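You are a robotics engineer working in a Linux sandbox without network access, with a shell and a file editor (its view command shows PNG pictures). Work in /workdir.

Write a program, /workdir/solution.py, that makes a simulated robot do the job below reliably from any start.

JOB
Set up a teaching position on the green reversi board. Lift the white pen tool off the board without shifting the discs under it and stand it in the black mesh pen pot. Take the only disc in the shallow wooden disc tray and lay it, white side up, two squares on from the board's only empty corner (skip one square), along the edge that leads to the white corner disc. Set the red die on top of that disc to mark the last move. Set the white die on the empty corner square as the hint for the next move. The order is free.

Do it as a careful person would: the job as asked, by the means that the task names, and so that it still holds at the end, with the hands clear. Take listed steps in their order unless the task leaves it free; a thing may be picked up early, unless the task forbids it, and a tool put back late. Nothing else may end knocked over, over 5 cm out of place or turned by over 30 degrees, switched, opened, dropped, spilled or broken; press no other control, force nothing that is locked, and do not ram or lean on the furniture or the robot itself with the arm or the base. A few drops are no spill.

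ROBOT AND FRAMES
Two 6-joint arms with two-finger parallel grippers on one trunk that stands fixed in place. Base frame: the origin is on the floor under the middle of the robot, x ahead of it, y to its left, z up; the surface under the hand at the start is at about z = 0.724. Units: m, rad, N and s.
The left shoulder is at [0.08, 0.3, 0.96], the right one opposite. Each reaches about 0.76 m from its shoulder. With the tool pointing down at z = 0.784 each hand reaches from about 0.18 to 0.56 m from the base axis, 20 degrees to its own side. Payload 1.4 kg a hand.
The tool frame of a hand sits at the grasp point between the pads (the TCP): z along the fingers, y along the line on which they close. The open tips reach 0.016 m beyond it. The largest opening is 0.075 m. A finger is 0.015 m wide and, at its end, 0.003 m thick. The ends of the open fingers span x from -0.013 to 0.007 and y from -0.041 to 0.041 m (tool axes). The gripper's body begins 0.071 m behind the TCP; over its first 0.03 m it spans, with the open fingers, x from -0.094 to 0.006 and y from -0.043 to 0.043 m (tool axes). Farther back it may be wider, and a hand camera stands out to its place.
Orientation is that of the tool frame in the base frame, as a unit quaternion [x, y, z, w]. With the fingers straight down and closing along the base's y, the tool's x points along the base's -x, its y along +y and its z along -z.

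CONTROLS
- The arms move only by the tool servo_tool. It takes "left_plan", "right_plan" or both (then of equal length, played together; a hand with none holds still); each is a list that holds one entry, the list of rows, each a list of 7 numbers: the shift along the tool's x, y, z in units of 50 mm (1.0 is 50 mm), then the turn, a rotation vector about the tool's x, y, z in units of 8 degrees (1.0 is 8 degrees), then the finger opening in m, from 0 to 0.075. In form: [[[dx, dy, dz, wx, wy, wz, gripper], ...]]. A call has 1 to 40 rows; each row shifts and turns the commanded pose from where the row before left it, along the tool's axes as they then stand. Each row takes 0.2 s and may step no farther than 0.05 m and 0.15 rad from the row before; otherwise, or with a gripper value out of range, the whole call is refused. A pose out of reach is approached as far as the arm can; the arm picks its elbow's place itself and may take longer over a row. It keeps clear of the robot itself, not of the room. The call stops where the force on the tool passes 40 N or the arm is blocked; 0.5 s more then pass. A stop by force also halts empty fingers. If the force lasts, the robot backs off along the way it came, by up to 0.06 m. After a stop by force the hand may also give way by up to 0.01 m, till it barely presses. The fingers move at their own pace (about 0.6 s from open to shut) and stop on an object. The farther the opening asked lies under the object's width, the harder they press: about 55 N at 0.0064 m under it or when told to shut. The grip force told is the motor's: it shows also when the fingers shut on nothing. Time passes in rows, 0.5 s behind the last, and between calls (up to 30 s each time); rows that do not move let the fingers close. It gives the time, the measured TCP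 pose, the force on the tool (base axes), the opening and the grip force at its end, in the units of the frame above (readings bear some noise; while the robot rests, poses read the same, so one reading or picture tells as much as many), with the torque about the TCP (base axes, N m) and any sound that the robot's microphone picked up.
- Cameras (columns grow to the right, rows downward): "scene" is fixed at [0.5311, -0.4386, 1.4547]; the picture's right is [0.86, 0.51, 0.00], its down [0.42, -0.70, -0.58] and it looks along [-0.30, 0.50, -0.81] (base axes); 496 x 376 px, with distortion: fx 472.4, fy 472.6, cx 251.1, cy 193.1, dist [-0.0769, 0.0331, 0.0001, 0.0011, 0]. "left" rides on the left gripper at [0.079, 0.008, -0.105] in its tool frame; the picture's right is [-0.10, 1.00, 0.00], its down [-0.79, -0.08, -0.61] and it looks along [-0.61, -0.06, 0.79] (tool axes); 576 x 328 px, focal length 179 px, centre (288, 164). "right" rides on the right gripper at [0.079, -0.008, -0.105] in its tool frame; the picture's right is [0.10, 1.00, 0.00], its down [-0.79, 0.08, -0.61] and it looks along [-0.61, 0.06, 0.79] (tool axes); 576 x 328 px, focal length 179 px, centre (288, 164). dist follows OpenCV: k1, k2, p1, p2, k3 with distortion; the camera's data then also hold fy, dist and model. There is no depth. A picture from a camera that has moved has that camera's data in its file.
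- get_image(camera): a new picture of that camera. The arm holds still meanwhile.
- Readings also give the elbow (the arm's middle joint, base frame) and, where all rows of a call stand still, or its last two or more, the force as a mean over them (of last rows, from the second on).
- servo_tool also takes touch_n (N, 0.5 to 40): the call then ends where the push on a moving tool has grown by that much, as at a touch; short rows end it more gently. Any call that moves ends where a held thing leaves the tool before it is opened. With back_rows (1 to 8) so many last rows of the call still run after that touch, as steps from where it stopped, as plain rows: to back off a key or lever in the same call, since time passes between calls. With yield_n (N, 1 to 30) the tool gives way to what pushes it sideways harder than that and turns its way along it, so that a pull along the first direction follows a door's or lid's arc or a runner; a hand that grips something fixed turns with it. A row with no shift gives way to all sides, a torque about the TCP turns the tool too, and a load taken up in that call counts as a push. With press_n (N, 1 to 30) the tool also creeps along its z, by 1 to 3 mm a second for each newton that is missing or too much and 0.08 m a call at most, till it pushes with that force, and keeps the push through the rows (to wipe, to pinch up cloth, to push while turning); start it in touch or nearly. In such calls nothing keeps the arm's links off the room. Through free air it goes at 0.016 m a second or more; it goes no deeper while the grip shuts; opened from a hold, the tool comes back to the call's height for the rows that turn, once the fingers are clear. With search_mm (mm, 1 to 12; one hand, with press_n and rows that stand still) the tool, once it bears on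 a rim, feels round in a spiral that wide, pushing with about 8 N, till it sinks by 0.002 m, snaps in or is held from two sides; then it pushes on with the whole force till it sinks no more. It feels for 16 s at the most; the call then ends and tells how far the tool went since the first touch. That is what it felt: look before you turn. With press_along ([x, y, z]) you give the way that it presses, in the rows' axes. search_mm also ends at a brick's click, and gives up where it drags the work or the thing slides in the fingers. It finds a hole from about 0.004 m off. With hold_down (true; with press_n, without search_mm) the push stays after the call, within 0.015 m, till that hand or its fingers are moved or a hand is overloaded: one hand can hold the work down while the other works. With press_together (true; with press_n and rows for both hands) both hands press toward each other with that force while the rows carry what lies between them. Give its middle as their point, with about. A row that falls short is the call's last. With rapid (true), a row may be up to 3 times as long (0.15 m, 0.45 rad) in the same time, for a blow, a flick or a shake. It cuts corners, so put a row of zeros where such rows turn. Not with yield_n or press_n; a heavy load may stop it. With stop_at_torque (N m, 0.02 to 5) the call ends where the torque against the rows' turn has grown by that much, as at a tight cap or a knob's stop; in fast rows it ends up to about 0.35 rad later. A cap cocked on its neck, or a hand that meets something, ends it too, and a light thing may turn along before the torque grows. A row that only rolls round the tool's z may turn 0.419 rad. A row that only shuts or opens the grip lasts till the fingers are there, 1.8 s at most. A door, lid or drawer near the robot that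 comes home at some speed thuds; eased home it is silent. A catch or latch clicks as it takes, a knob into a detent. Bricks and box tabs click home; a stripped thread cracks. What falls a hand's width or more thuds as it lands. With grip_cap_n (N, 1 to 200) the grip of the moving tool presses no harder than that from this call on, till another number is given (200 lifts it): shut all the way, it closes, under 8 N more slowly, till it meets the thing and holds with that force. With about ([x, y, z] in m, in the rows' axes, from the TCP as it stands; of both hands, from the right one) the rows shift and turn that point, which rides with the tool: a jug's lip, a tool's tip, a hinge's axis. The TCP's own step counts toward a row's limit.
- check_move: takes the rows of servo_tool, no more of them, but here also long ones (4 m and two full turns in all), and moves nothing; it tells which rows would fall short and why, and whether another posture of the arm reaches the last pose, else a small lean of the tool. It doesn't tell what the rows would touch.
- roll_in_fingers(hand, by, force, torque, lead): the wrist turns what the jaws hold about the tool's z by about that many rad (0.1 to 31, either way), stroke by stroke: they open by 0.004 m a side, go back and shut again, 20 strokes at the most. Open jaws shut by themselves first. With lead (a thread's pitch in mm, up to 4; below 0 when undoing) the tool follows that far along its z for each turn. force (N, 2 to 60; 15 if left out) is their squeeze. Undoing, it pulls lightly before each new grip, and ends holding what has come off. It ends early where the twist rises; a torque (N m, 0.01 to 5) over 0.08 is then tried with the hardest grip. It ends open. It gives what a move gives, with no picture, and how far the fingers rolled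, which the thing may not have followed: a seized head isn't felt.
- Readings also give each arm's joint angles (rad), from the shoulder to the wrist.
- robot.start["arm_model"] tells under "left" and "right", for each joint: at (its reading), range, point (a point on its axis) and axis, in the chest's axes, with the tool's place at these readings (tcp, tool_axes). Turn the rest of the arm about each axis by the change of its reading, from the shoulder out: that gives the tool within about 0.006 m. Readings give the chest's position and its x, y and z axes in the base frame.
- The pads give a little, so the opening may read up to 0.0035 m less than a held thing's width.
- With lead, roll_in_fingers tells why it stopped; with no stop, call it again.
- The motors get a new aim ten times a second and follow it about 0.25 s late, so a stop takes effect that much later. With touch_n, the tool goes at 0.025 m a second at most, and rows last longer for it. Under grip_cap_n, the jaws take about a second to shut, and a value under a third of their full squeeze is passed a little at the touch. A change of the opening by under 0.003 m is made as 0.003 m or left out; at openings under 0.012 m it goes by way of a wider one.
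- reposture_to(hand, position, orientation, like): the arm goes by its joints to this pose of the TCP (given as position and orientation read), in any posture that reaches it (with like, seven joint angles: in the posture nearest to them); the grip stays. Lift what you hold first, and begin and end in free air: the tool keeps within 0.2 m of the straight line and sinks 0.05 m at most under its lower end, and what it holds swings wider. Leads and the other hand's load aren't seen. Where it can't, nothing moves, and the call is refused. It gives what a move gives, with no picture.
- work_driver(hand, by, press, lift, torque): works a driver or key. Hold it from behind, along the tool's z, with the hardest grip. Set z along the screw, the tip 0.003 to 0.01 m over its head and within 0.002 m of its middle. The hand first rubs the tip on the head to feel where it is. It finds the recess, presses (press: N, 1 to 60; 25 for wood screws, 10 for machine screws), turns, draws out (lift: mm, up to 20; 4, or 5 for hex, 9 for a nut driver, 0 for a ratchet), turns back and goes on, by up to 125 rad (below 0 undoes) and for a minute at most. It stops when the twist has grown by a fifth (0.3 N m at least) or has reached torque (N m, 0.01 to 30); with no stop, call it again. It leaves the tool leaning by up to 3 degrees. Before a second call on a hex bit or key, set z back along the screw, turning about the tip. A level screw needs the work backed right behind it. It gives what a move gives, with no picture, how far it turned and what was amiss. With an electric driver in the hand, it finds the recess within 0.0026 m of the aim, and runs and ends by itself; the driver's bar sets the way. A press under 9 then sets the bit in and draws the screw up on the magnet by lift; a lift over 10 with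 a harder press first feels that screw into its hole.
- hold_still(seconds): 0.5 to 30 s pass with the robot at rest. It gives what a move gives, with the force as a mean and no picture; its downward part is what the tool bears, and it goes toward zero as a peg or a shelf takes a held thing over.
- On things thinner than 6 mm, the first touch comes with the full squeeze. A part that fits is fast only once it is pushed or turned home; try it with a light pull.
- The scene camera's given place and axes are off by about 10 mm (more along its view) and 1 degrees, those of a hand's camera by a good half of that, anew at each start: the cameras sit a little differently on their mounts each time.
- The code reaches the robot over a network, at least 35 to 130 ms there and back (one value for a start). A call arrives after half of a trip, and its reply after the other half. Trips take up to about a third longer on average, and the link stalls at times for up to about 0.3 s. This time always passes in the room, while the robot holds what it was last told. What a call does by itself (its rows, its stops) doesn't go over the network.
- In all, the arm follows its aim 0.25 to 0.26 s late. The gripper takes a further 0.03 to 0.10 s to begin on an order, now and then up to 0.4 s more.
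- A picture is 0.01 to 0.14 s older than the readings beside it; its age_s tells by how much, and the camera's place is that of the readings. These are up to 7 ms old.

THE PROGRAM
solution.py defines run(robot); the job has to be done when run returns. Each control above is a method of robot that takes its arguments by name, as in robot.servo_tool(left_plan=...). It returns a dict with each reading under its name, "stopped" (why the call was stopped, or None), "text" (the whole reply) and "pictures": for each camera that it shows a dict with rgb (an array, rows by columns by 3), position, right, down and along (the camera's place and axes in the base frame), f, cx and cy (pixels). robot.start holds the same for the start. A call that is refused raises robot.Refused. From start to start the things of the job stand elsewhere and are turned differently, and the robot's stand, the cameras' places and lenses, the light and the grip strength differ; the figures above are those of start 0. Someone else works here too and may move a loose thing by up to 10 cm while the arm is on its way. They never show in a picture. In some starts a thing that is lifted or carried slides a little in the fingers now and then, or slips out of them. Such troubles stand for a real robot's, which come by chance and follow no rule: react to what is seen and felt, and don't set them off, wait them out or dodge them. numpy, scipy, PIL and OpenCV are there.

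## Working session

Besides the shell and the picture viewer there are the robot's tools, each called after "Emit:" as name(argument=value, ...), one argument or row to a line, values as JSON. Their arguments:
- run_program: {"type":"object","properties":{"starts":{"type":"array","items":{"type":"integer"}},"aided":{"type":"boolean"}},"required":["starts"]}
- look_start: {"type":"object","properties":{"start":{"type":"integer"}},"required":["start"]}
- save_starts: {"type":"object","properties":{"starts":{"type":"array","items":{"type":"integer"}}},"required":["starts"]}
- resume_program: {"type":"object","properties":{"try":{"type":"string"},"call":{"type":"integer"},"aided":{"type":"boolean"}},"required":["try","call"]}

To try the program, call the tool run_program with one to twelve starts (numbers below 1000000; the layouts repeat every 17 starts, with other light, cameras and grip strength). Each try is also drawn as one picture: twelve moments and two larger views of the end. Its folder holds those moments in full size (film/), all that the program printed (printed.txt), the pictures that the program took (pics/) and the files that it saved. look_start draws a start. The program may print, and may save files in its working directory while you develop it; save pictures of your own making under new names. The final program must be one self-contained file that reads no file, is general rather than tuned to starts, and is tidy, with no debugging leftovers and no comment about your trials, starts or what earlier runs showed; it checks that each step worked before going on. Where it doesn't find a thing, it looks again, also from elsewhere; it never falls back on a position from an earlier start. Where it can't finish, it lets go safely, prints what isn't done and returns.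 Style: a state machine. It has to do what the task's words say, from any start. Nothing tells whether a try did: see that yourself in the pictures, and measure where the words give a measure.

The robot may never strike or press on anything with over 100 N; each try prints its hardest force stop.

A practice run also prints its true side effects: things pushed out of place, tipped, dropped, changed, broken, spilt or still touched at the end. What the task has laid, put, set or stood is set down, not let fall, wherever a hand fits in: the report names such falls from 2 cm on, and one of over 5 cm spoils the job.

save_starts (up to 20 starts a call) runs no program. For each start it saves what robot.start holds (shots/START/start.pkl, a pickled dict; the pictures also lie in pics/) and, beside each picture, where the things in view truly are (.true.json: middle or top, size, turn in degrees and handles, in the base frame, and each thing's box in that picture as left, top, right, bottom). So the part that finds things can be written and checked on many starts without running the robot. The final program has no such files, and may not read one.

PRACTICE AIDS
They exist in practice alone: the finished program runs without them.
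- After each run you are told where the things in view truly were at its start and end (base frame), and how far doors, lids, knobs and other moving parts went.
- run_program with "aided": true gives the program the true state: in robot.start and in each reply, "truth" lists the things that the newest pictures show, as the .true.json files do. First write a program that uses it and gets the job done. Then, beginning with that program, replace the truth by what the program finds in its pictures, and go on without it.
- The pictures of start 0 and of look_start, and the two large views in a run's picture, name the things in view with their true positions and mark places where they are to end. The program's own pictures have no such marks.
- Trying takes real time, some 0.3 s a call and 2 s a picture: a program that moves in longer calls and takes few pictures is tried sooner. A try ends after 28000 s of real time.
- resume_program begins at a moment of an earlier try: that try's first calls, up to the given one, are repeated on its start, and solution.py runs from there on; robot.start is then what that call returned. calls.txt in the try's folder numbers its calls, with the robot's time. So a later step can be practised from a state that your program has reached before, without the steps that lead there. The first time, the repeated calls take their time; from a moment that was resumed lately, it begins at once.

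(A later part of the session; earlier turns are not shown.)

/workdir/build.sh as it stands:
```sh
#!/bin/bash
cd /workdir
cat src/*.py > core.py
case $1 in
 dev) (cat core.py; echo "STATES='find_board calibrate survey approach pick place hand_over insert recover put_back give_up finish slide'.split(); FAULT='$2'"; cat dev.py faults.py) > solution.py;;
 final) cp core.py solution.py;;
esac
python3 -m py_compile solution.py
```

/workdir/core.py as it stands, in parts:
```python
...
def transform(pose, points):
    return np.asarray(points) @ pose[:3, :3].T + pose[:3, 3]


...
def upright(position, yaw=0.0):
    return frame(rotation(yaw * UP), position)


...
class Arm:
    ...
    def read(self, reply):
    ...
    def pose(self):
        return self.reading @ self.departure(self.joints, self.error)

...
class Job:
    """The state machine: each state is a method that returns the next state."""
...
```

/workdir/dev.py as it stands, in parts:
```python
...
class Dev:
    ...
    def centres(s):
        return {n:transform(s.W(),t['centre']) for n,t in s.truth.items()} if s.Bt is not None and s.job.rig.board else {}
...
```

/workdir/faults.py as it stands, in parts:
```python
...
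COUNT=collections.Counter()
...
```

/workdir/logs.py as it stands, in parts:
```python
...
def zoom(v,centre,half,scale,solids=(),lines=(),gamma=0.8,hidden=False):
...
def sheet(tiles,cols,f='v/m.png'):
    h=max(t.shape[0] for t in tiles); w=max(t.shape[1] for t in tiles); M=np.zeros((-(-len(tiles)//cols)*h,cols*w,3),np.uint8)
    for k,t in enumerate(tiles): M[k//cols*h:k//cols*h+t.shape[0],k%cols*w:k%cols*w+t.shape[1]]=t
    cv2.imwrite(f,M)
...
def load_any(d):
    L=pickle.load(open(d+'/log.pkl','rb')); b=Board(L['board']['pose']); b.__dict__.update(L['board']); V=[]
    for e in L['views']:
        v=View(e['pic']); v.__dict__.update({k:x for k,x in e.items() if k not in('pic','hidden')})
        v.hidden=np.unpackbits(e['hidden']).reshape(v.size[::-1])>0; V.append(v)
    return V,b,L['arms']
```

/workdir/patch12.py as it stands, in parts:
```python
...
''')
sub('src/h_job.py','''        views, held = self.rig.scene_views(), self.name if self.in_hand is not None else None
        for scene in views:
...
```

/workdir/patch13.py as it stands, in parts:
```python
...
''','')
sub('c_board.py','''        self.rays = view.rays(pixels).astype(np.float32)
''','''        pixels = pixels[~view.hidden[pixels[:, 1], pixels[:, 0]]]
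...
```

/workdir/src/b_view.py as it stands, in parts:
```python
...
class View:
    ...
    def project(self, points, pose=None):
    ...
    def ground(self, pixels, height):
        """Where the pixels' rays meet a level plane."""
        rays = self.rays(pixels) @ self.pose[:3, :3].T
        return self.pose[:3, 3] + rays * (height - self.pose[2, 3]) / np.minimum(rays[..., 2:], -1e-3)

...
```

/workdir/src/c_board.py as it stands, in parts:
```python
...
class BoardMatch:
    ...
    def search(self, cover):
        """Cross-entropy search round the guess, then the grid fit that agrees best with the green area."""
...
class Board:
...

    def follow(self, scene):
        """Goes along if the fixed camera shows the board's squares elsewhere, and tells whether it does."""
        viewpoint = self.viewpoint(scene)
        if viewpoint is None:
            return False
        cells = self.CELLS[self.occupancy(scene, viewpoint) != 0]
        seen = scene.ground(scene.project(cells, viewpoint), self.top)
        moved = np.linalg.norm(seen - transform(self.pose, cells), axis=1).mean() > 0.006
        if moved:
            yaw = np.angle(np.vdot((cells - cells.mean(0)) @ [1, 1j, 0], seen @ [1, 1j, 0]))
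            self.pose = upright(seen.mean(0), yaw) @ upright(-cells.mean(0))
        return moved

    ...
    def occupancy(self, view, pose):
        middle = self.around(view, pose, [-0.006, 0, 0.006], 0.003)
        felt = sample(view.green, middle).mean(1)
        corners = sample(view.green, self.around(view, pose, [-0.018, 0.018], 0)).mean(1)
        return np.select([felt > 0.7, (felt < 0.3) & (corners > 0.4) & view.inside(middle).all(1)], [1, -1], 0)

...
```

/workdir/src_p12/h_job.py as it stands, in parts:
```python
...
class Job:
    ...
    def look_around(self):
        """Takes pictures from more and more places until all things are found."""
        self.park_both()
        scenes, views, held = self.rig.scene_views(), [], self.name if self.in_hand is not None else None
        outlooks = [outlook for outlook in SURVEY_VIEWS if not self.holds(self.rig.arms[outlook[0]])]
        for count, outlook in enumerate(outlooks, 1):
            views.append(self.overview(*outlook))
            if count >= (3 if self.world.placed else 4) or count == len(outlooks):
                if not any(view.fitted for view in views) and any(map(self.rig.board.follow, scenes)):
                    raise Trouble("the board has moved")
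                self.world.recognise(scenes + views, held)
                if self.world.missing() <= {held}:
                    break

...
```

```bash
cd /workdir; cat > patch14.py <<'EOF'
def sub(f,a,b):
    s=open('src/'+f).read(); assert s.count(a)==1,(f,a,s.count(a)); open('src/'+f,'w').write(s.replace(a,b))
sub('c_board.py','''    def follow(self, scene):
        """Goes along if the fixed camera shows the board's squares elsewhere, and tells whether it does."""
        viewpoint = self.viewpoint(scene)
        if viewpoint is None:
            return False
        cells = self.CELLS[self.occupancy(scene, viewpoint) != 0]
        seen = scene.ground(scene.project(cells, viewpoint), self.top)
        moved = np.linalg.norm(seen - transform(self.pose, cells), axis=1).mean() > 0.006
''','''    def follow(self, view):
        """Goes along if a picture shows the board's squares elsewhere, and tells whether it does."""
        viewpoint = self.viewpoint(view)
        if viewpoint is None:
            return False
        cells = self.CELLS[self.occupancy(view, viewpoint) != 0]
        seen = view.ground(view.project(cells, viewpoint), self.top)
        moved = np.linalg.norm(seen - transform(self.pose, cells), axis=1).mean() > 0.003
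''')
sub('h_job.py','any(map(self.rig.board.follow, scenes))','any(map(self.rig.board.follow, views))')
EOF
python3 patch14.py && ./build.sh dev "" ; cat > an82.py <<'EOF'
import glob,re
n=0;bad=0
for f in sorted(glob.glob('runs/02[3-8]_*/trace.txt')+glob.glob('runs/030*/trace.txt')):
    fits=[]
    for l in open(f):
        if l.startswith('=='): fits=[]
        m=re.search(r'look (left|right) fit (\w+)',l)
        if m: fits.append(m.group(2)=='True')
        if 'recognise' in l:
            n+=1
            if not any(fits): bad+=1; print(f,l[:30],fits)
print(n,bad)
EOF
python3 an82.py; cat faults.py
```

```text
runs/030_start2006/trace.txt    [157] recognise 3 tray e[0. [False, False, False]
runs/030_start2006/trace.txt    [202] recognise 3 tray e[-0 [False, False, False]
runs/030_start2006/trace.txt    [205] recognise 4 tray e[-1 [False, False, False, False]
runs/030_start2006/trace.txt    [234] recognise 3 tray e[0. [False, False, False]
runs/030_start2006/trace.txt    [237] recognise 4 tray e[-0 [False, False, False, False]
runs/030_start2006/trace.txt    [239] recognise 5 tray e[-2 [False, False, False, False, False]
463 6
# ================= fault injection (development only) =================
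import collections
COUNT=collections.Counter()
if 'noscene' in FAULT:
    _gi=Proxy.get_image
    def gi(s,**k):
        r=_gi(s,**k)
        if k['camera']=='scene':
            p=r['pictures']['scene']; p['rgb']=np.full_like(np.asarray(p['rgb']),90)
        return r
    Proxy.get_image=gi
def failing(n,times,key=lambda s:s.name,when=lambda s:True):
    f=getattr(Job,n)
    def g(self,*a):
        if when(self) and COUNT[n,key(self)]<times:
            COUNT[n,key(self)]+=1; raise Trouble('injected in %s'%n)
        return f(self,*a)
    setattr(Job,n,g)
if 'putback' in FAULT:
    _lw0=Job.lower
    def lw0(self,goal,heights,*a):
        if DEV.state=='place' and heights[0]==0.003 and self.name!='white die' and COUNT['sd',self.name]<3:
            COUNT['sd',self.name]+=1; raise Trouble('injected before set_down')
        return _lw0(self,goal,heights,*a)
    Job.lower=lw0
    _sg=Rig.set_grip
    def sg(self,arm,opening):
        if DEV.state=='hand_over' and opening==0 and COUNT['ho']<3:
            COUNT['ho']+=1; raise Trouble('injected before taking')
        return _sg(self,arm,opening)
    Rig.set_grip=sg
if 'insert' in FAULT:
    _lw=Job.lower
    def lw(self,goal,heights,*a):
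        if DEV.state=='insert' and heights[0]==0.065 and COUNT['in']<3:
            COUNT['in']+=1; raise Trouble('injected in the mouth')
        return _lw(self,goal,heights,*a)
    Job.lower=lw
if 'potshift' in FAULT:
    _in=Job.insert
    def ins(self):
        if COUNT['ps']<1:
            COUNT['ps']+=1; self.world.where['pot']=shifted(self.world.where['pot'],[-0.03,0.03,0])
        return _in(self)
    Job.insert=ins
if 'stash' in FAULT:
    STASH={}; RNG=np.random.default_rng()
    _tg=World.target
    World.target=lambda s,n: STASH[n] if n in STASH else _tg(s,n)
    _ap=Job.approach
    def ap(self):
        n,w=self.name,self.world
        if n in('red die','white die') and COUNT['st',n]<1:
            COUNT['st',n]+=1; room=w.room(n); p0=w.where[n][:3,3]
            eave=Room(w.board.table,[],w.overhangs,w.overhangs,[])
            for k in range(3000):
                p=p0+RNG.uniform(0.02,0.15)*heading(RNG.uniform(0,6.3))
                c=room.clearance(p[None],p[2])[0]; e=eave.clearance(p[None],p[2])[0]
                if c<0.013 or e<0.006 or p[0]<w.board.solid()[:,0].min()+0.01 or abs(w.grounded(n,upright(p))[2,3]-w.board.table)>0.001: continue
                far=p[0]>w.where['bottle'][0,3]-0.04 if 'bottle' in w.where else True
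                if (far and min(c,e)<0.04 if k<1500 else min(c,e)<0.02):
                    STASH[n]=p
                    if best(grasp_options([self.left],w,n,(14,26,38),range(0,360,90))): print('stash',n,p*1e3,'gaps %.0f %.0f'%(c*1e3,e*1e3)); break
                    del STASH[n]
        return _ap(self)
    Job.approach=ap
    _lg=Job.let_go
    def lg(self,*a):
        STASH.pop(self.name,None); return _lg(self,*a)
    Job.let_go=lg
```

```bash
cd /workdir; cat >> faults.py <<'EOF'
if 'boardshift' in FAULT:
    _sv=Job.survey
    def sv(self):
        if self.name=='disc' and COUNT['bs']<1:
            COUNT['bs']+=1; self.rig.board.pose=self.rig.board.pose@upright([0.007,-0.006,0],0.02); print('board shifted (empty hands)')
        return _sv(self)
    Job.survey=sv
    _pl=Job.place
    def pl(self):
        if self.name=='white die' and COUNT['bs2']<1:
            COUNT['bs2']+=1; self.rig.board.pose=self.rig.board.pose@upright([-0.02,0.035,0],-0.05); print('board shifted (carrying)')
        return _pl(self)
    Job.place=pl
EOF
./build.sh dev "boardshift" && echo ok
```

```text
ok
```

Emit:
run_program(
  starts=[2006,2013,2014,2015],
  aided=true,
)

```text
start 2006: the program ran to its end; ended at 904 s after 452 calls; force stops 0; side effects: none; picture: runs/031_start2006/film.png
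truly, at the start (base frame, m): pen tool middle [0.369, -0.161, 0.76], turned -90.0 degrees; pen pot top [0.43, 0.34, 0.728], turned -90.0 degrees; reversi disc middle [0.34, 0.2, 0.733], turned -90.0 degrees; board square a six top [0.407, 0.007, 0.748], turned -90.0 degrees; dice middle [0.487, 0.119, 0.732], turned -64.0 degrees; dice middle [0.426, 0.247, 0.732], turned -36.0 degrees; board square a eight top [0.323, 0.007, 0.748], turned -90.0 degrees; pencil middle [0.447, 0.34, 0.801], turned -90.0 degrees; reversi disc middle [0.322, -0.079, 0.751], turned 78.0 degrees; pen pot middle [0.43, 0.34, 0.773], turned -90.0 degrees; reversi disc middle [0.365, -0.033, 0.751], turned 179.0 degrees; reversi disc middle [0.363, -0.077, 0.751], turned -70.0 degrees; reversi disc middle [0.321, -0.118, 0.751], turned -171.0 degrees; reversi disc middle [0.364, -0.12, 0.751], turned 41.0 degrees; reversi disc middle [0.407, -0.076, 0.751], turned 142.0 degrees; reversi disc middle [0.324, -0.16, 0.751], turned -60.0 degrees
truly, at the end (base frame, m): pen tool middle [0.426, 0.352, 0.786], turned 6.0 degrees; pen pot top [0.43, 0.34, 0.728], turned -90.0 degrees; reversi disc middle [0.407, 0.006, 0.751], turned -154.0 degrees; board square a six top [0.407, 0.007, 0.748], turned -90.0 degrees; dice middle [0.407, 0.005, 0.762], turned -127.0 degrees; dice middle [0.324, 0.008, 0.756], turned 166.0 degrees; board square a eight top [0.323, 0.007, 0.748], turned -90.0 degrees; pencil middle [0.446, 0.337, 0.801], turned -84.0 degrees; reversi disc middle [0.325, -0.289, 0.751], turned 88.0 degrees; reversi disc middle [0.366, -0.29, 0.751], turned -77.0 degrees; pen pot middle [0.43, 0.34, 0.773], turned -90.0 degrees; reversi disc middle [0.323, -0.244, 0.751], turned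 51.0 degrees; reversi disc middle [0.41, -0.287, 0.751], turned -114.0 degrees; reversi disc middle [0.365, -0.247, 0.751], turned 14.0 degrees; reversi disc middle [0.45, -0.288, 0.751], turned -151.0 degrees; reversi disc middle [0.407, -0.245, 0.751], turned -97.0 degrees
Trouble: the right hand's camera can't be calibrated.
board shifted (empty hands)
Trouble: the board has moved.
board shifted (carrying)
Trouble: the board isn't where it was.
Trouble: the board has moved.
Trouble: stopped in row 10 (right hand): the held thing left the tool; the commanded pose is now the measured one.
Trouble: the left hand missed the pen.
Trouble: the left hand missed the pen.
Trouble: the left hand missed the pen.
Trouble: the left hand missed the pen.
Trouble: the left hand missed the pen.
Trouble: the left hand missed the pen.
Trouble: the left hand missed the pen.
Trouble: the left hand missed the pen.
The position is set up.

discs 33 largest shift 11.2 mm

start 2013: the program ran to its end; ended at 477 s after 266 calls; force stops 0; side effects: none; picture: runs/031_start2013/film.png
truly, at the start (base frame, m): pen tool middle [0.419, -0.261, 0.76], turned -90.0 degrees; pen pot top [0.48, 0.24, 0.728], turned -90.0 degrees; reversi disc middle [0.39, 0.1, 0.733], turned -90.0 degrees; board square a six top [0.457, -0.093, 0.748], turned -90.0 degrees; dice middle [0.384, -0.006, 0.732], turned -67.0 degrees; dice middle [0.477, -0.018, 0.732], turned -12.0 degrees; board square a eight top [0.373, -0.093, 0.748], turned -90.0 degrees; reversi disc middle [0.414, -0.22, 0.751], turned 41.0 degrees; reversi disc middle [0.415, -0.259, 0.751], turned 115.0 degrees; reversi disc middle [0.371, -0.218, 0.751], turned -171.0 degrees; reversi disc middle [0.374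, -0.26, 0.751], turned -60.0 degrees; reversi disc middle [0.413, -0.177, 0.751], turned -70.0 degrees; reversi disc middle [0.461, -0.218, 0.751], turned -144.0 degrees; reversi disc middle [0.457, -0.262, 0.751], turned -33.0 degrees; reversi disc middle [0.372, -0.179, 0.751], turned 78.0 degrees; reversi disc middle [0.417, -0.301, 0.751], turned -134.0 degrees
truly, at the end (base frame, m): pen tool middle [0.475, 0.239, 0.785], turned 44.0 degrees; pen pot top [0.48, 0.24, 0.728], turned -90.0 degrees; reversi disc middle [0.463, -0.1, 0.751], turned -25.0 degrees; board square a six top [0.457, -0.093, 0.748], turned -90.0 degrees; dice middle [0.461, -0.105, 0.762], turned -154.0 degrees; dice middle [0.376, -0.099, 0.756], turned 13.0 degrees; board square a eight top [0.373, -0.093, 0.748], turned -90.0 degrees; reversi disc middle [0.375, -0.388, 0.751], turned 88.0 degrees; reversi disc middle [0.374, -0.344, 0.751], turned 51.0 degrees; reversi disc middle [0.372, -0.303, 0.751], turned -23.0 degrees; reversi disc middle [0.416, -0.39, 0.751], turned -77.0 degrees; reversi disc middle [0.415, -0.347, 0.751], turned 14.0 degrees; reversi disc middle [0.374, -0.26, 0.751], turned -60.0 degrees; reversi disc middle [0.417, -0.301, 0.751], turned -134.0 degrees; reversi disc middle [0.46, -0.387, 0.751], turned -114.0 degrees; reversi disc middle [0.457, -0.345, 0.751], turned -97.0 degrees
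board shifted (empty hands)
Trouble: the board isn't where it was.
Trouble: the board isn't where it was.
board shifted (carrying)
Trouble: the board isn't where it was.
Trouble: the board has moved.
The position is set up.

discs 26 largest shift 1.0 mm

start 2014: the program ran to its end; ended at 1453 s after 737 calls; force stops 0; side effects: none; picture: runs/031_start2014/film.png
truly, at the start (base frame, m): pen tool middle [0.419, -0.211, 0.76], turned -90.0 degrees; pen pot top [0.48, 0.29, 0.728], turned -90.0 degrees; reversi disc middle [0.39, 0.15, 0.733], turned -90.0 degrees; board square a six top [0.457, -0.043, 0.748], turned -90.0 degrees; dice middle [0.559, 0.058, 0.732], turned 116.0 degrees; dice middle [0.511, 0.206, 0.732], turned -166.0 degrees; board square a eight top [0.373, -0.043, 0.748], turned -90.0 degrees; reversi disc middle [0.372, -0.129, 0.751], turned 78.0 degrees; reversi disc middle [0.415, -0.083, 0.751], turned 179.0 degrees; reversi disc middle [0.371, -0.168, 0.751], turned -171.0 degrees; reversi disc middle [0.413, -0.127, 0.751], turned -70.0 degrees; disc tray middle [0.39, 0.15, 0.733], turned -90.0 degrees; reversi disc middle [0.414, -0.17, 0.751], turned 41.0 degrees; reversi disc middle [0.374, -0.21, 0.751], turned -60.0 degrees; reversi disc middle [0.457, -0.126, 0.751], turned 142.0 degrees; pencil middle [0.497, 0.29, 0.801], turned -90.0 degrees
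truly, at the end (base frame, m): pen tool middle [0.402, -0.1, 0.758], turned -91.0 degrees; pen pot top [0.48, 0.29, 0.728], turned -90.0 degrees; reversi disc middle [0.46, -0.043, 0.751], turned -169.0 degrees; board square a six top [0.457, -0.043, 0.748], turned -90.0 degrees; dice middle [0.459, -0.042, 0.762], turned 129.0 degrees; dice middle [0.374, -0.043, 0.756], turned 74.0 degrees; board square a eight top [0.373, -0.043, 0.748], turned -90.0 degrees; reversi disc middle [0.375, -0.339, 0.751], turned 88.0 degrees; reversi disc middle [0.373, -0.294, 0.751], turned 51.0 degrees; reversi disc middle [0.416, -0.34, 0.751], turned -77.0 degrees; reversi disc middle [0.371, -0.253, 0.751], turned -23.0 degrees; reversi disc middle [0.415, -0.297, 0.751], turned 14.0 degrees; reversi disc middle [0.374, -0.211, 0.751], turned -60.0 degrees; reversi disc middle [0.417, -0.251, 0.751], turned -134.0 degrees; reversi disc middle [0.46, -0.337, 0.751], turned -114.0 degrees; reversi disc middle [0.457, -0.295, 0.751], turned -97.0 degrees
truly, parts that move: tablet volume minus key slides from 0 (shut) to 1 (open) mm: -0 at the start, -0 to -0 on the way, -0 at the end
board has moved.
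board shifted (carrying)
Trouble: the board isn't where it was.
Trouble: the board has moved.
Trouble: stopped in row 8 (right hand): the held thing left the tool; the commanded pose is now the measured one.
Trouble: stopped in row 9 (right hand): the held thing left the tool; the commanded pose is now the measured one.
Trouble: the left hand missed the pen.
Trouble: the left hand missed the pen.
Trouble: the left hand missed the pen.
Trouble: the left hand missed the pen.
Trouble: the left hand missed the pen.
Trouble: the left hand missed the pen.
Trouble: the left hand missed the pen.
Trouble: the left hand missed the pen.
Trouble: the left hand missed the pen.
Trouble: the left hand missed the pen.
Trouble: the left hand missed the pen.
Trouble: the left hand missed the pen.
Trouble: the left hand missed the pen.
Trouble: the left hand missed the pen.
Not done: pen.

discs 29 largest shift 15.3 mm

start 2015: the program ran to its end; ended at 595 s after 324 calls; force stops 0; side effects: none; picture: runs/031_start2015/film.png
truly, at the start (base frame, m): pen tool middle [0.369, -0.211, 0.76], turned -90.0 degrees; pen pot top [0.43, 0.29, 0.728], turned -90.0 degrees; reversi disc middle [0.34, 0.15, 0.733], turned -90.0 degrees; board square a six top [0.407, -0.043, 0.748], turned -90.0 degrees; dice middle [0.49, 0.048, 0.732], turned -94.0 degrees; dice middle [0.424, 0.053, 0.732], turned -132.0 degrees; board square a eight top [0.323, -0.043, 0.748], turned -90.0 degrees; pencil middle [0.447, 0.29, 0.801], turned -90.0 degrees; disc tray middle [0.34, 0.15, 0.733], turned -90.0 degrees; pen pot middle [0.43, 0.29, 0.773], turned -90.0 degrees; reversi disc middle [0.322, -0.129, 0.751], turned 78.0 degrees; reversi disc middle [0.365, -0.083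, 0.751], turned 179.0 degrees; reversi disc middle [0.363, -0.127, 0.751], turned -70.0 degrees; reversi disc middle [0.321, -0.168, 0.751], turned -171.0 degrees; hand gel cap middle [0.558, 0.17, 0.805], turned -70.0 degrees; reversi disc middle [0.364, -0.17, 0.751], turned 41.0 degrees
truly, at the end (base frame, m): pen tool middle [0.425, 0.289, 0.785], turned 42.0 degrees; pen pot top [0.43, 0.29, 0.728], turned -90.0 degrees; reversi disc middle [0.408, -0.043, 0.751], turned -155.0 degrees; board square a six top [0.407, -0.043, 0.748], turned -90.0 degrees; dice middle [0.408, -0.044, 0.762], turned -134.0 degrees; dice middle [0.322, -0.05, 0.756], turned -141.0 degrees; board square a eight top [0.323, -0.043, 0.748], turned -90.0 degrees; reversi disc middle [0.325, -0.339, 0.751], turned 88.0 degrees; reversi disc middle [0.323, -0.294, 0.751], turned 51.0 degrees; reversi disc middle [0.366, -0.34, 0.751], turned -77.0 degrees; reversi disc middle [0.321, -0.253, 0.751], turned -23.0 degrees; reversi disc middle [0.365, -0.297, 0.751], turned 14.0 degrees; reversi disc middle [0.41, -0.337, 0.751], turned -114.0 degrees; reversi disc middle [0.367, -0.251, 0.751], turned -134.0 degrees; reversi disc middle [0.324, -0.21, 0.751], turned -60.0 degrees; pencil middle [0.446, 0.285, 0.801], turned -93.0 degrees
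board shifted (empty hands)
Trouble: the board isn't where it was.
Trouble: the red die isn't where it was.
Trouble: the board isn't where it was.
Trouble: the board has moved.
board shifted (carrying)
Trouble: the board isn't where it was.
Trouble: the board has moved.
The position is set up.

discs 35 largest shift 0.0 mm
```

```bash
cd /workdir; grep -n "Trouble\|board shifted\|^==" runs/031_start2014/trace.txt | sed -n 1,70p | cut -c1-120 | awk '{printf "%s; ", $0} END {print ""}'; echo; awk '/board shifted \(carrying/{f=1} f' runs/031_start2014/trace.txt | grep -v " rows to" | cut -c1-260 | head -90
```

```text
1:== find_board None cpu 0 call 0; 5:== calibrate None cpu 1 call 3; 29:== survey None cpu 4 call 26; 42:== approach disc cpu 11 call 37; 50:== pick disc cpu 13 call 43; 55:== place disc cpu 13 call 49; 66:board shifted (empty hands); 67:== survey disc cpu 13 call 59; 80:== approach disc cpu 16 call 70; 87:== pick disc cpu 17 call 75; 93:== place disc cpu 17 call 82; 98:Trouble: the board isn't where it was.; 99:== recover disc cpu 18 call 86; 111:== place disc cpu 20 call 96; 123:== survey disc cpu 21 call 107; 136:== approach red die cpu 24 call 118; 144:== pick red die cpu 26 call 124; 154:== place red die cpu 26 call 135; 159:Trouble: the board isn't where it was.; 160:== recover red die cpu 26 call 139; 169:Trouble: the board has moved.; 170:== recover red die cpu 27 call 147; 180:== place red die cpu 29 call 155; 190:== survey red die cpu 29 call 165; 203:== approach white die cpu 31 call 176; 211:== pick white die cpu 32 call 182; 217:board shifted (carrying); 218:== place white die cpu 32 call 189; 223:Trouble: the board isn't where it was.; 224:== recover white die cpu 33 call 193; 233:Trouble: the board has moved.; 234:== recover white die cpu 33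 call 201; 244:== place white die cpu 35 call 209; 254:== survey white die cpu 35 call 219; 267:== approach pen cpu 38 call 230; 274:== pick pen cpu 38 call 235; 280:== hand_over pen cpu 38 call 242; 282:Trouble: stopped in row 8 (right hand): the held thing left the tool; the commanded pose is now the measured one.; 283:== recover pen cpu 39 call 243; 285:== survey pen cpu 39 call 245; 295:== approach pen cpu 41 call 253; 303:== pick pen cpu 42 call 259; 310:== hand_over pen cpu 42 call 267; 312:Trouble: stopped in row 9 (right hand): the held thing left the tool; the commanded pose is now the measured one.; 313:== recover pen cpu 42 call 268; 315:== survey pen cpu 42 call 270; 325:== approach disc cpu 46 call 278; 332:== pick disc cpu 47 call 284; 337:== place disc cpu 47 call 290; 349:== survey disc cpu 48 call 302; 359:== approach pen cpu 50 call 311; 367:== pick pen cpu 51 call 317; 372:== hand_over pen cpu 51 call 323; 380:Trouble: the left hand missed the pen.; 381:== recover pen cpu 52 call 334; 393:== hand_over pen cpu 55 call 345; 402:Trouble: the left hand missed the pen.; 403:== recover pen cpu 56 call 357; 415:== hand_over pen cpu 58 call 369; 424:Trouble: the left hand missed the pen.; 425:== recover pen cpu 59 call 380; 427:== put_back pen cpu 59 call 382; 436:== survey pen cpu 60 call 391; 446:== approach pen cpu 63 call 399; 454:== pick pen cpu 64 call 405; 462:== hand_over pen cpu 64 call 414; 471:Trouble: the left hand missed the pen.; 472:== recover pen cpu 65 call 426; 484:== hand_over pen cpu 67 call 438; 493:Trouble: the left hand missed the pen.; 

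board shifted (carrying)
== place white die cpu 32 call 189
   [191] look left fit False true in tool [ 38.2 -19.7  -5.6] tilt 2 held [-0.6  0.  14.2]
   [193] look left fit False true in tool [ 37.8 -19.9  -5.3] tilt 2 held [-0.6  0.  14.2]
Trouble: the board isn't where it was.
== recover white die cpu 33 call 193
   [195] look scene fit True true in tool [-17.4  44.7  22.6] tilt 6 held [-0.6  0.  14.2]
   [197] look right fit False true in tool [-17.2  44.6  22.7] tilt 6 held [-0.6  0.  14.2]
   [199] look right fit False true in tool [-17.1  44.6  22.7] tilt 6 held [-0.6  0.  14.2]
   [201] look right fit False true in tool [-17.   44.5  22.8] tilt 6 held [-0.6  0.  14.2]
Trouble: the board has moved.
== recover white die cpu 33 call 201
   [203] look scene fit True true in tool [-0.2 -0.4 17.6] tilt 6 held [-0.6  0.  14.2]
   [205] look right fit True true in tool [-0.4 -0.4 16.9] tilt 6 held [-0.6  0.  14.2]
   [207] look right fit True true in tool [-0.5  0.6 17.3] tilt 6 held [-0.6  0.  14.2]
   [209] look right fit True true in tool [-0.4  0.6 17.3] tilt 6 held [-0.6  0.  14.2]
   [209] recognise 4 tray e[-1.3 -1.4 -0. ] pot e[ 0.8 -0.3 -0. ] bottle [625.3 169.3 725.5] red die e[0.8 0.6 0.3] pen e[-3.1  0.2  0.3] disc e[-0.1  0.6 -0. ] white die ? end 0.00 off [8.9, 1.6]
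== place white die cpu 35 call 209
   [212] look left fit True true in tool [ 2.  -0.  13.7] tilt 1 held [-0.6  0.  14.2]
   [214] look left fit True true in tool [ 1.9 -0.5 13.8] tilt 1 held [-0.6  0.  14.2]
== survey white die cpu 35 call 219
   [221] look scene fit True
   [223] look left fit True
   [225] look left fit True
   [227] look left fit False
   [230] look right fit True
   [230] recognise 5 tray e[-0.8  0.5 -0. ] pot e[-0.8  1.2 -0. ] bottle [626.3 168.6 725.5] red die e[ 0.7 -0.6  0.3] pen e[-3.2  0.   0.3] disc e[ 0.2 -0.2 -0. ] white die e[ 0.7 -0.1 -0. ] end 0.00 off [9.7, 1.6, 1.7]
== approach pen cpu 38 call 230
   [233] look right fit True true in tool [-6.8 -3.5 54.5] tilt 0
   [233] fit pen q 0.94 moved [-0.2 -0.3  0. ]
   [235] look right fit True true in tool [-8.2 -3.2 40.9] tilt 0
   [235] fit pen q 0.94 moved [-0.3  0.1 -0.3]
== pick pen cpu 38 call 235
== hand_over pen cpu 38 call 242
   [243] text ['stopped in row 8 (right hand): the held thing left the tool; the commanded pose is now the measured one']
Trouble: stopped in row 8 (right hand): the held thing left the tool; the commanded pose is now the measured one.
== recover pen cpu 39 call 243
== survey pen cpu 39 call 245
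   [247] look scene fit True
   [249] look left fit True
   [251] look left fit True
   [253] look left fit False
   [253] recognise 4 tray e[-0.3  0.9 -0. ] pot e[-0.9  1.7 -0. ] bottle [625.9 168.8 725.5] red die e[ 0.6 -0.9  0.3] pen e[0.5 2.5 6.3] disc e[ 0.2 -0.6  0. ] white die e[ 0.3 -0.3  0. ] end 0.00 off [10.1, 1.7, 1.3]
== approach pen cpu 41 call 253
   [257] look right fit True true in tool [-6.7 -0.3 59.6] tilt 90
   [257] fit pen q 0.92 moved [7.9 0.3 0.2]
   [259] look right fit True true in tool [-13.4   2.3  42.7] tilt 90
   [259] fit pen q 0.90 moved [0.5 0.2 0. ]
== pick pen cpu 42 call 259
== hand_over pen cpu 42 call 267
   [268] text ['stopped in row 9 (right hand): the held thing left the tool; the commanded pose is now the measured one']
Trouble: stopped in row 9 (right hand): the held thing left the tool; the commanded pose is now the measured one.
== recover pen cpu 42 call 268
== survey pen cpu 42 call 270
   [272] look scene fit True
   [274] look left fit True
   [276] look left fit True
   [278] look left fit False
   [278] recognise 4 tray e[-0.2  0.7 -0. ] pot e[-1.7  1.3 -0. ] bottle [626.1 168.7 725.5] red die e[ 0.4 -0.9  0.3] pen e[0.9 1.  6.3] disc e[ 0.2 -0.7 -0. ] white die e[ 0.1 -0.3 -0. ] end 0.00 off [10.3, 2.0, 1.2]
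== approach disc cpu 46 call 278
   [282] look left fit True true in tool [-44.1 -65.1  78.2] tilt 0
   [282] fit disc q 0.77 moved [-0.9 -0.1  0. ]
   [284] look left fit True true in tool [-45.3 -65.9  66.6] tilt 0
   [284] fit disc q 0.79 moved [-0.5  0.1  0. ]
== pick disc cpu 47 call 284
== place disc cpu 47 call 290
   [293] look left fit True true in tool [-48.9 -48.9  95.3] tilt 0 held [ 1.6  0.  16. ]
   [295] look left fit True true in tool [-70.6 -45.1  68.4] tilt 0 held [ 1.6  0.  16. ]
   [297] look left fit True true in tool [-73.1 -46.2  60.1] tilt 0 held [ 1.6  0.  16. ]
   [297] fit disc q 0.39 moved [-0.1  0.6  0. ]
== survey disc cpu 48 call 302
   [305] look scene fit True
   [307] look left fit True
   [309] look left fit True
   [311] look left fit False
   [311] recognise 4 tray e[-0.3  0.9 -0. ] pot e[-1.9  1.4 -0. ] bottle [625.9 167.5 725.5] red die e[ 0.4 -1.2  0.3] pen e[-0.2  0.9  6.3] disc e[-0.  -1.4 -0. ] white die e[ 0.4 -0.6 -0. ] end 0.00 off [3.3, 1.3, 1.5]
== approach pen cpu 50 call 311
   [315] look right fit True true in tool [-7.4  1.6 58. ] tilt 90
   [315] fit pen q 0.91 moved [6.3 0.4 0. ]
   [317] look right fit True true in tool [-14.5   0.   42.8] tilt 90
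   [317] fit pen q 0.89 moved [ 1.5  0.1 -0.1]
== pick pen cpu 51 call 317
== hand_over pen cpu 51 call 323
Trouble: the left hand missed the pen.
== recover pen cpu 52 call 334
   [339] look scene fit True true in tool [-18.1   0.6  18.3] tilt 89 held [-11.4   0.   15. ]
   [341] look left fit True true in tool [-18.    0.7  18.5] tilt 89 held [-11.4   0.   15. ]
   [343] look left fit True true in tool [-18.2   0.8  17.6] tilt 89 held [-11.4   0.   15. ]
   [345] look left fit False true in tool [-18.    0.8  17.7] tilt 89 held [-11.4   0.   15. ]
   [345] recognise 4 tray e[-0.3  1.  -0. ] pot e[-1.7  1.9 -0. ] bottle [625.8 168.6 725.5] red die e[ 0.7 -1.6  0.3] pen ? disc e[11.4 40.5 -0. ] white die e[ 0.9 -0.3 -0. ] end 0.00 off [3.6, 1.1, 1.9]
```

```bash
cd /workdir; sed -n 359,426p runs/031_start2014/trace.txt | cut -c1-200; grep -n "hand_over" -A9 runs/031_start2006/trace.txt | cut -c1-200 | sed -n 1,45p; cat an76.py
```

```text
== approach pen cpu 50 call 311
   [312] t583 left 12 rows to [257.6 384.4 985.2] err [-5.7  0.2 -0.2] F [-1.6 -1.2 -2.3] open 46.1
   [313] t587 right 15 rows to [ 407.7 -120.8  816.6] err [-0.6  0.5  0.8] F [-3.1 -2.   1.4] open 32.0
   [315] look right fit True true in tool [-7.4  1.6 58. ] tilt 90
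   [315] fit pen q 0.91 moved [6.3 0.4 0. ]
   [316] t590 right 2 rows to [ 406.3 -125.5  801.2] err [-0.7 -1.9  1.3] F [-0.7 -0.3  1.3] open 28.1
   [317] look right fit True true in tool [-14.5   0.   42.8] tilt 90
   [317] fit pen q 0.89 moved [ 1.5  0.1 -0.1]
== pick pen cpu 51 call 317
   [318] t592 right 2 rows to [ 406.7 -127.6  786.8] err [-0.9 -1.   0. ] F [-0.8  1.5  1.3] open 28.1
   [319] t593 right 1 rows to [ 405.8 -127.5  778.6] err [-2.1 -0.5 -1. ] F [-2.5 -0.7  1.7] open 28.1
   [320] t594 right 1 rows to [ 407.9 -126.7  775.7] err [ 0.5 -0.   0.2] F [-2.2 -2.2  1.1] open 28.1
   [323] t600 right 6 rows to [ 406.9 -127.6  814.4] err [-0.7 -1.  -0.8] F [-0.1 -0.2 -2. ] open 10.1
== hand_over pen cpu 51 call 323
   [324] t606 right 20 rows to [340.1 -29.7 853.3] err [ 0.6 -1.  -2. ] F [-2.2 -0.4  0.9] open 10.1
   [325] t607 right 1 rows to [339.4 -29.7 855.9] err [-0.5  0.4  0.4] F [-1.   1.2 -1. ] open 10.1
   [328] t613 left 16 rows to [341.4  33.1 967.9] err [ 5.1  2.1 -6. ] F [-2.   3.8 -0.7] open 42.1
   [329] t615 left 3 rows to [335.   19.1 952.3] err [ 0.6 -0.7  1.3] F [0.3 0.8 2.7] open 42.1
   [330] t617 left 3 rows to [335.   13.3 932.8] err [0.4 0.1 0.9] F [-0.1  0.   0.9] open 42.1
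   [331] t618 left 2 rows to [334.8  10.  922.4] err [ 0.2  0.2 -0.1] F [0.6 1.  1.7] open 42.1
   [332] t619 left 1 rows to [335.1   8.  916.9] err [ 0.5 -0.1 -1. ] F [0.5 0.5 1.4] open 42.1
Trouble: the left hand missed the pen.
== recover pen cpu 52 call 334
   [336] t626 left 5 rows to [335.3   7.3 967.4] err [0.5 0.1 0.8] F [ 0.   0.8 -2. ] open 35.6
   [337] t630 left 17 rows to [256.  383.7 988.6] err [-7.  -1.4  3.1] F [-2.7 -1.4 -2. ] open 35.6
   [338] t636 right 24 rows to [ 262.  -382.6 1024.5] err [-0.8  2.6 -0.9] F [-1.9  1.1 -2.7] open 10.1
   [339] look scene fit True true in tool [-18.1   0.6  18.3] tilt 89 held [-11.4   0.   15. ]
   [340] t639 left 7 rows to [390.9 318.7 963.2] err [ 0.7  0.1 -2.6] F [-2.6  0.3 -1.5] open 35.6
   [341] look left fit True true in tool [-18.    0.7  18.5] tilt 89 held [-11.4   0.   15. ]
   [342] t642 left 8 rows to [449.2 160.9 965.6] err [ 3.   1.5 -0.1] F [-5.3  2.1 -2.1] open 35.6
   [343] look left fit True true in tool [-18.2   0.8  17.6] tilt 89 held [-11.4   0.   15. ]
   [344] t645 left 10 rows to [290.6 104.3 967.2] err [ 0.5 -2.   1.6] F [ 3.4 -1.7  1.9] open 35.6
   [345] look left fit False true in tool [-18.    0.8  17.7] tilt 89 held [-11.4   0.   15. ]
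   [345] recognise 4 tray e[-0.3  1.  -0. ] pot e[-1.7  1.9 -0. ] bottle [625.8 168.6 725.5] red die e[ 0.7 -1.6  0.3] pen ? disc e[11.4 40.5 -0. ] white die e[ 0.9 -0.3 -0. ] end 0.00 off [3.6, 1.1, 
== hand_over pen cpu 55 call 345
   [346] t651 left 12 rows to [258.2 384.4 985.3] err [-5.2  0.1 -0.1] F [-1.9 -2.2 -2. ] open 35.6
   [347] t657 right 24 rows to [341.4 -33.4 855.3] err [-1.  -1.9 -0.4] F [-1.7 -1.6  1.8] open 10.1
   [348] t658 right 1 rows to [340.8 -30.2 856.2] err [ 0.7 -0.2  0.8] F [-0.9 -1.   2.3] open 10.1
   [351] t665 left 16 rows to [342.6  35.4 967.2] err [ 4.9  3.2 -6.5] F [-2.2  2.8 -1.4] open 41.8
   [352] t667 left 3 rows to [337.5  19.4 953.5] err [ 1.4 -1.4  2.9] F [0.6 0.2 2.5] open 41.8
   [353] t668 left 3 rows to [335.5  13.1 931.2] err [-0.2 -0.4 -0.7] F [ 0.5 -0.4  1.1] open 41.8
   [354] t669 left 1 rows to [335.6  11.5 922.1] err [-0.4  1.3 -0.3] F [-0.3  0.5  1.8] open 41.8
   [355] t671 left 1 rows to [337.3   8.5 917.9] err [ 0.9 -0.2  0.2] F [0.1 0.9 1.3] open 41.8
Trouble: the left hand missed the pen.
== recover pen cpu 56 call 357
   [359] t677 left 5 rows to [336.4   7.5 966.6] err [-0.4  0.4 -0.3] F [ 0.9 -0.4 -2.1] open 35.6
   [361] t682 left 17 rows to [256.1 382.9 990.4] err [-6.9 -2.2  4.9] F [-1.4 -0.9 -2.2] open 35.6
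   [362] t688 right 24 rows to [ 263.8 -382.7 1024.4] err [ 0.4  1.3 -0.5] F [-1.7  0.8 -2.2] open 10.1
   [363] look scene fit True true in tool [-17.8   0.4  16.8] tilt 89 held [-11.4   0.   15. ]
   [364] t691 left 7 rows to [390.1 319.8 964.6] err [-0.   1.6 -1.1] F [-3.5  0.3 -1. ] open 35.6
   [365] look left fit True true in tool [-17.6   0.5  17. ] tilt 89 held [-11.4   0.   15. ]
   [366] t694 left 8 rows to [449.4 160.9 963.2] err [ 3.3  1.6 -2.5] F [-5.1  1.6 -2. ] open 35.6
   [367] look left fit True true in tool [-18.4   0.7  17.4] tilt 89 held [-11.4   0.   15. ]
   [368] t697 left 9 rows to [291.6 102.2 968.8] err [ 1.4 -4.1  3.2] F [ 3.2 -1.5  1.4] open 35.6
   [369] look left fit False true in tool [-18.3   0.7  17.7] tilt 89 held [-11.4   0.   15. ]
   [369] recognise 4 tray e[-0.2  0.5 -0. ] pot e[-2.3  1.4 -0. ] bottle [625.6 168.5 725.5] red die e[ 0.7 -1.6  0.3] pen ? disc e[11.6 40.4 -0. ] white die e[ 0.7 -0.5  0. ] end 0.00 off [3.8, 1.2, 
== hand_over pen cpu 58 call 369
   [370] t703 left 12 rows to [258.4 385.1 984.8] err [-4.9  0.8 -0.6] F [-2.6 -1.2 -1.8] open 35.6
   [371] t709 right 24 rows to [341.3 -33.5 853.7] err [-1.  -1.9 -1.7] F [-0.2 -1.3  1.6] open 10.1
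   [372] t710 right 1 rows to [340.6 -29.6 856.1] err [0.8 0.5 0.8] F [-1.5 -2.   1.8] open 10.1
   [374] t716 left 16 rows to [342.   34.5 968.6] err [ 4.5  2.6 -5.5] F [-2.9  1.9 -0.7] open 41.8
   [375] t718 left 3 rows to [337.5  20.7 952.3] err [ 1.5 -0.1  1.5] F [-0.1 -0.1  1.4] open 41.8
   [376] t719 left 3 rows to [335.2  13.2 933.1] err [-0.4 -0.3  1.2] F [0.1 0.7 2.1] open 41.8
   [377] t720 left 2 rows to [335.7  10.3 921.8] err [-0.2  0.  -0.7] F [-0.2  0.   1. ] open 41.8
   [378] t722 left 1 rows to [336.1   8.8 918.2] err [0.2 0.3 0.4] F [0.2 1.5 2.2] open 41.8
Trouble: the left hand missed the pen.
== recover pen cpu 59 call 380
   [382] t728 left 5 rows to [336.2   8.4 967.1] err [-0.8  0.4  0.6] F [ 0.  -0.4 -2.2] open 35.6
217:== hand_over pen cpu 29 call 186
218-   [187] text ['stopped in row 10 (right hand): the held thing left the tool; the commanded pose is now the measured one']
219-Trouble: stopped in row 10 (right hand): the held thing left the tool; the commanded pose is now the measured one.
220-== recover pen cpu 29 call 187
221-   [189] t364 right 5 rows to [343.5 -65.3 873.7] err [-3.5 -3.4 -4.9] F [ 0.5 -0.1 -2.1] open 31.9
222-== survey pen cpu 29 call 189
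223-   [190] t368 right 16 rows to [ 263.9 -383.4  975.6] err [ 0.9  1.7 -0.2] F [ 2.1 -0.1 -1.1] open 31.9
224-   [191] t371 left 7 rows to [389.  318.1 956.7] err [-1.5 -0.9  0.5] F [-4.5  0.1 -1.8] open 28.2
225-   [192] look left fit True
226-   [193] t374 left 10 rows to [445.8 158.5 956.7] err [-0.4 -0.4  0.7] F [-4.8  1.5 -1.5] open 28.2
--
244:== hand_over pen cpu 32 call 208
245-   [209] t403 right 21 rows to [341.7  47.5 842.3] err [ 0.1 -1.6 -3.5] F [ 0.6 -0.7 -3.7] open 10.3
246-   [210] t404 right 1 rows to [339.9  49.7 846.8] err [ 0.2 -0.2  1.2] F [-0.2 -0.4 -1.6] open 10.3
247-   [212] t408 left 11 rows to [356.1 107.1 967.5] err [-1.2  0.1 -1.2] F [-3.   1.6 -1. ] open 42.0
248-   [213] t410 left 3 rows to [355.1  95.6 947.4] err [ 2.2 -1.   2.1] F [1.7 0.2 1.2] open 42.0
249-   [214] t412 left 3 rows to [349.7  90.7 925.7] err [-0.7  0.3 -0.5] F [0.3 1.2 1.3] open 42.0
250-   [215] t413 left 1 rows to [349.9  87.5 918. ] err [0.7 0.3 1.1] F [0.  0.8 0.9] open 42.0
251-   [216] t414 left 1 rows to [348.3  85.7 911.2] err [-0.3  0.1 -1. ] F [1.1 0.6 1.8] open 42.0
252-Trouble: the left hand missed the pen.
253-== recover pen cpu 33 call 218
--
264:== hand_over pen cpu 34 call 228
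265-   [229] t443 left 12 rows to [261.6 385.4 973.2] err [-1.8  1.4 -2.7] F [-2.2 -1.8 -1.2] open 35.9
266-   [230] t450 right 26 rows to [341.   45.  844.9] err [-1.6 -3.  -1.4] F [-0.2 -1.3 -1.7] open 10.3
267-   [231] t451 right 1 rows to [338.7  50.  844.6] err [-1.  -0.3 -1.2] F [-1.7 -2.2  2.4] open 10.3
268-   [233] t455 left 11 rows to [358.6 108.6 964.8] err [ 1.4  0.6 -0.8] F [-1.4  0.6 -0.4] open 41.8
269-   [234] t456 left 3 rows to [352.6  96.7 945.5] err [ 0.  -0.8  2.8] F [-0.4  0.4  2.1] open 41.8
270-   [235] t458 left 3 rows to [351.3  90.8 922.8] err [ 1.2 -0.4 -0.8] F [-0.1  0.8  2.4] open 41.8
271-   [236] t459 left 1 rows to [347.4  88.1 913.8] err [-1.3  0.  -0.4] F [-0.8  1.   2.4] open 41.8
272-   [237] t460 left 1 rows to [348.6  86.3 909.2] err [ 0.6  0.  -0.3] F [0.2 1.2 1.4] open 41.8
273-Trouble: the left hand missed the pen.
--
285:== hand_over pen cpu 36 call 249
286-   [250] t490 left 12 rows to [260.5 386.5 972.8] err [-3.   2.4 -2.9] F [-2.4 -1.9 -2. ] open 35.6
287-   [251] t496 right 26 rows to [341.6  46.2 847.2] err [-1.  -1.9  0.9] F [-1.6 -2.4  1.1] open 10.3
288-   [252] t497 right 1 rows to [338.4  50.5 841.9] err [-1.7  0.4 -3.8] F [-2.9 -2.1  1.8] open 10.3
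289-   [253] t498 right 1 rows to [340.2  52.3 845.8] err [1.5 1.6 0.6] F [ 1.3  0.1 -3.2] open 10.3
290-   [255] t502 left 11 rows to [358.  108.8 966.8] err [ 0.9  0.1 -0.8] F [-1.5  1.1 -0.3] open 41.6
291-   [256] t504 left 3 rows to [354.7  97.  945.7] err [ 1.6 -1.9  1.3] F [1.1 1.  2. ] open 41.6
292-   [257] t506 left 3 rows to [351.2  93.9 926.5] err [0.7 1.5 1. ] F [0.7 0.5 1.8] open 41.6
293-   [258] t507 left 2 rows to [349.6  88.4 915.7] err [ 0.2 -1.  -0.2] F [0.2 0.8 1.8] open 41.6
294-   [259] t508 left 1 rows to [348.7  87.9 910.6] err [-0.2  0.1 -0.6] F [0.2 1.1 1.3] open 41.6
--
329:== hand_over pen cpu 40 call 291
import cv2,numpy as np,glob,sys
d=sys.argv[1]; T=[]
for n in sys.argv[2:]:
    f=glob.glob(f'{d}/pics/{int(n):03d}_*.png')[0]; im=cv2.imread(f); im=cv2.resize(im,(576,328)) if im.shape[1]!=576 else im
    cv2.putText(im,f.split('/')[-1][:-4],(3,16),0,0.6,(0,255,255),2); T.append(im)
while len(T)%3: T.append(0*T[0])
cv2.imwrite('v/m.png',np.vstack([np.hstack(T[i:i+3]) for i in range(0,len(T),3)]))
```

View /workdir/runs/031_start2014/film.png

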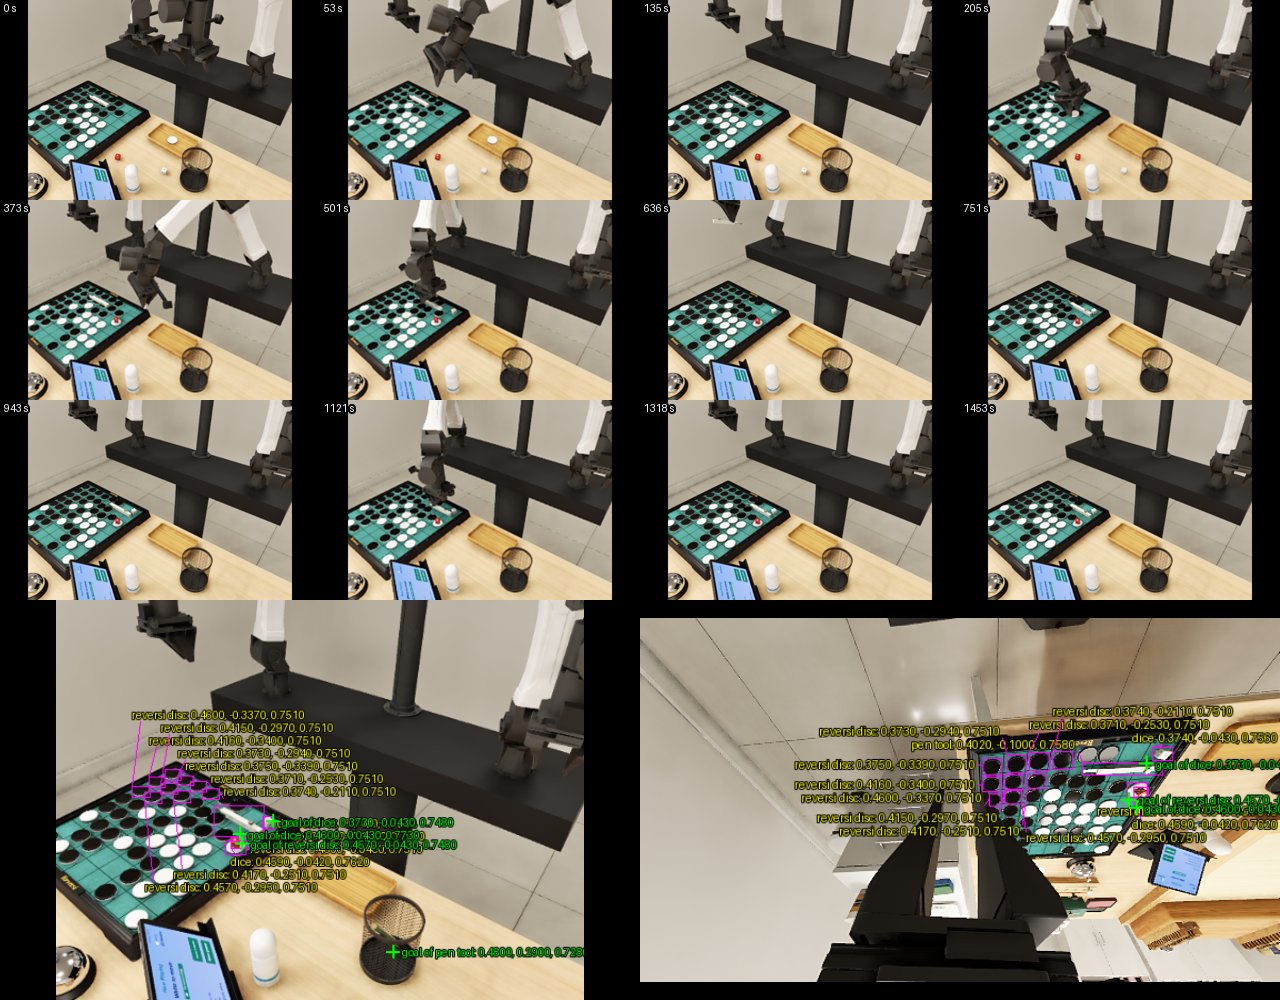

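```bash
cd /workdir; cat > an83.py <<'EOF'
from logs import *
V,b,A=load_any('runs/031_start2014')
T=[]
for c in (233,235,315,317):
    v=[v for v in V if v.call==c][0]
    T.append(zoom(v,v.centres['pen'],130,2.4))
    print(c,v.raw['pen'])
for c in (339,341):
    v=[v for v in V if v.call==c][0]
    T.append(zoom(v,v.centres['pen'],52,6))
sheet(T,2)
EOF
python3 an83.py
```

```text
233 {'name': 'pen tool', 'centre': [0.419, -0.211, 0.76], 'size': [0.135, 0.02, 0.011], 'yaw': -90.0, 'tilt': 0, 'foot_top_z': [0.754, 0.766]}
235 {'name': 'pen tool', 'centre': [0.419, -0.211, 0.76], 'size': [0.135, 0.02, 0.011], 'yaw': -90.0, 'tilt': 0, 'foot_top_z': [0.754, 0.766]}
315 {'name': 'pen tool', 'centre': [0.394, -0.107, 0.758], 'size': [0.135, 0.02, 0.011], 'yaw': -91.0, 'tilt': 90, 'foot_top_z': [0.748, 0.768]}
317 {'name': 'pen tool', 'centre': [0.394, -0.107, 0.758], 'size': [0.135, 0.02, 0.011], 'yaw': -91.0, 'tilt': 90, 'foot_top_z': [0.748, 0.768]}
```

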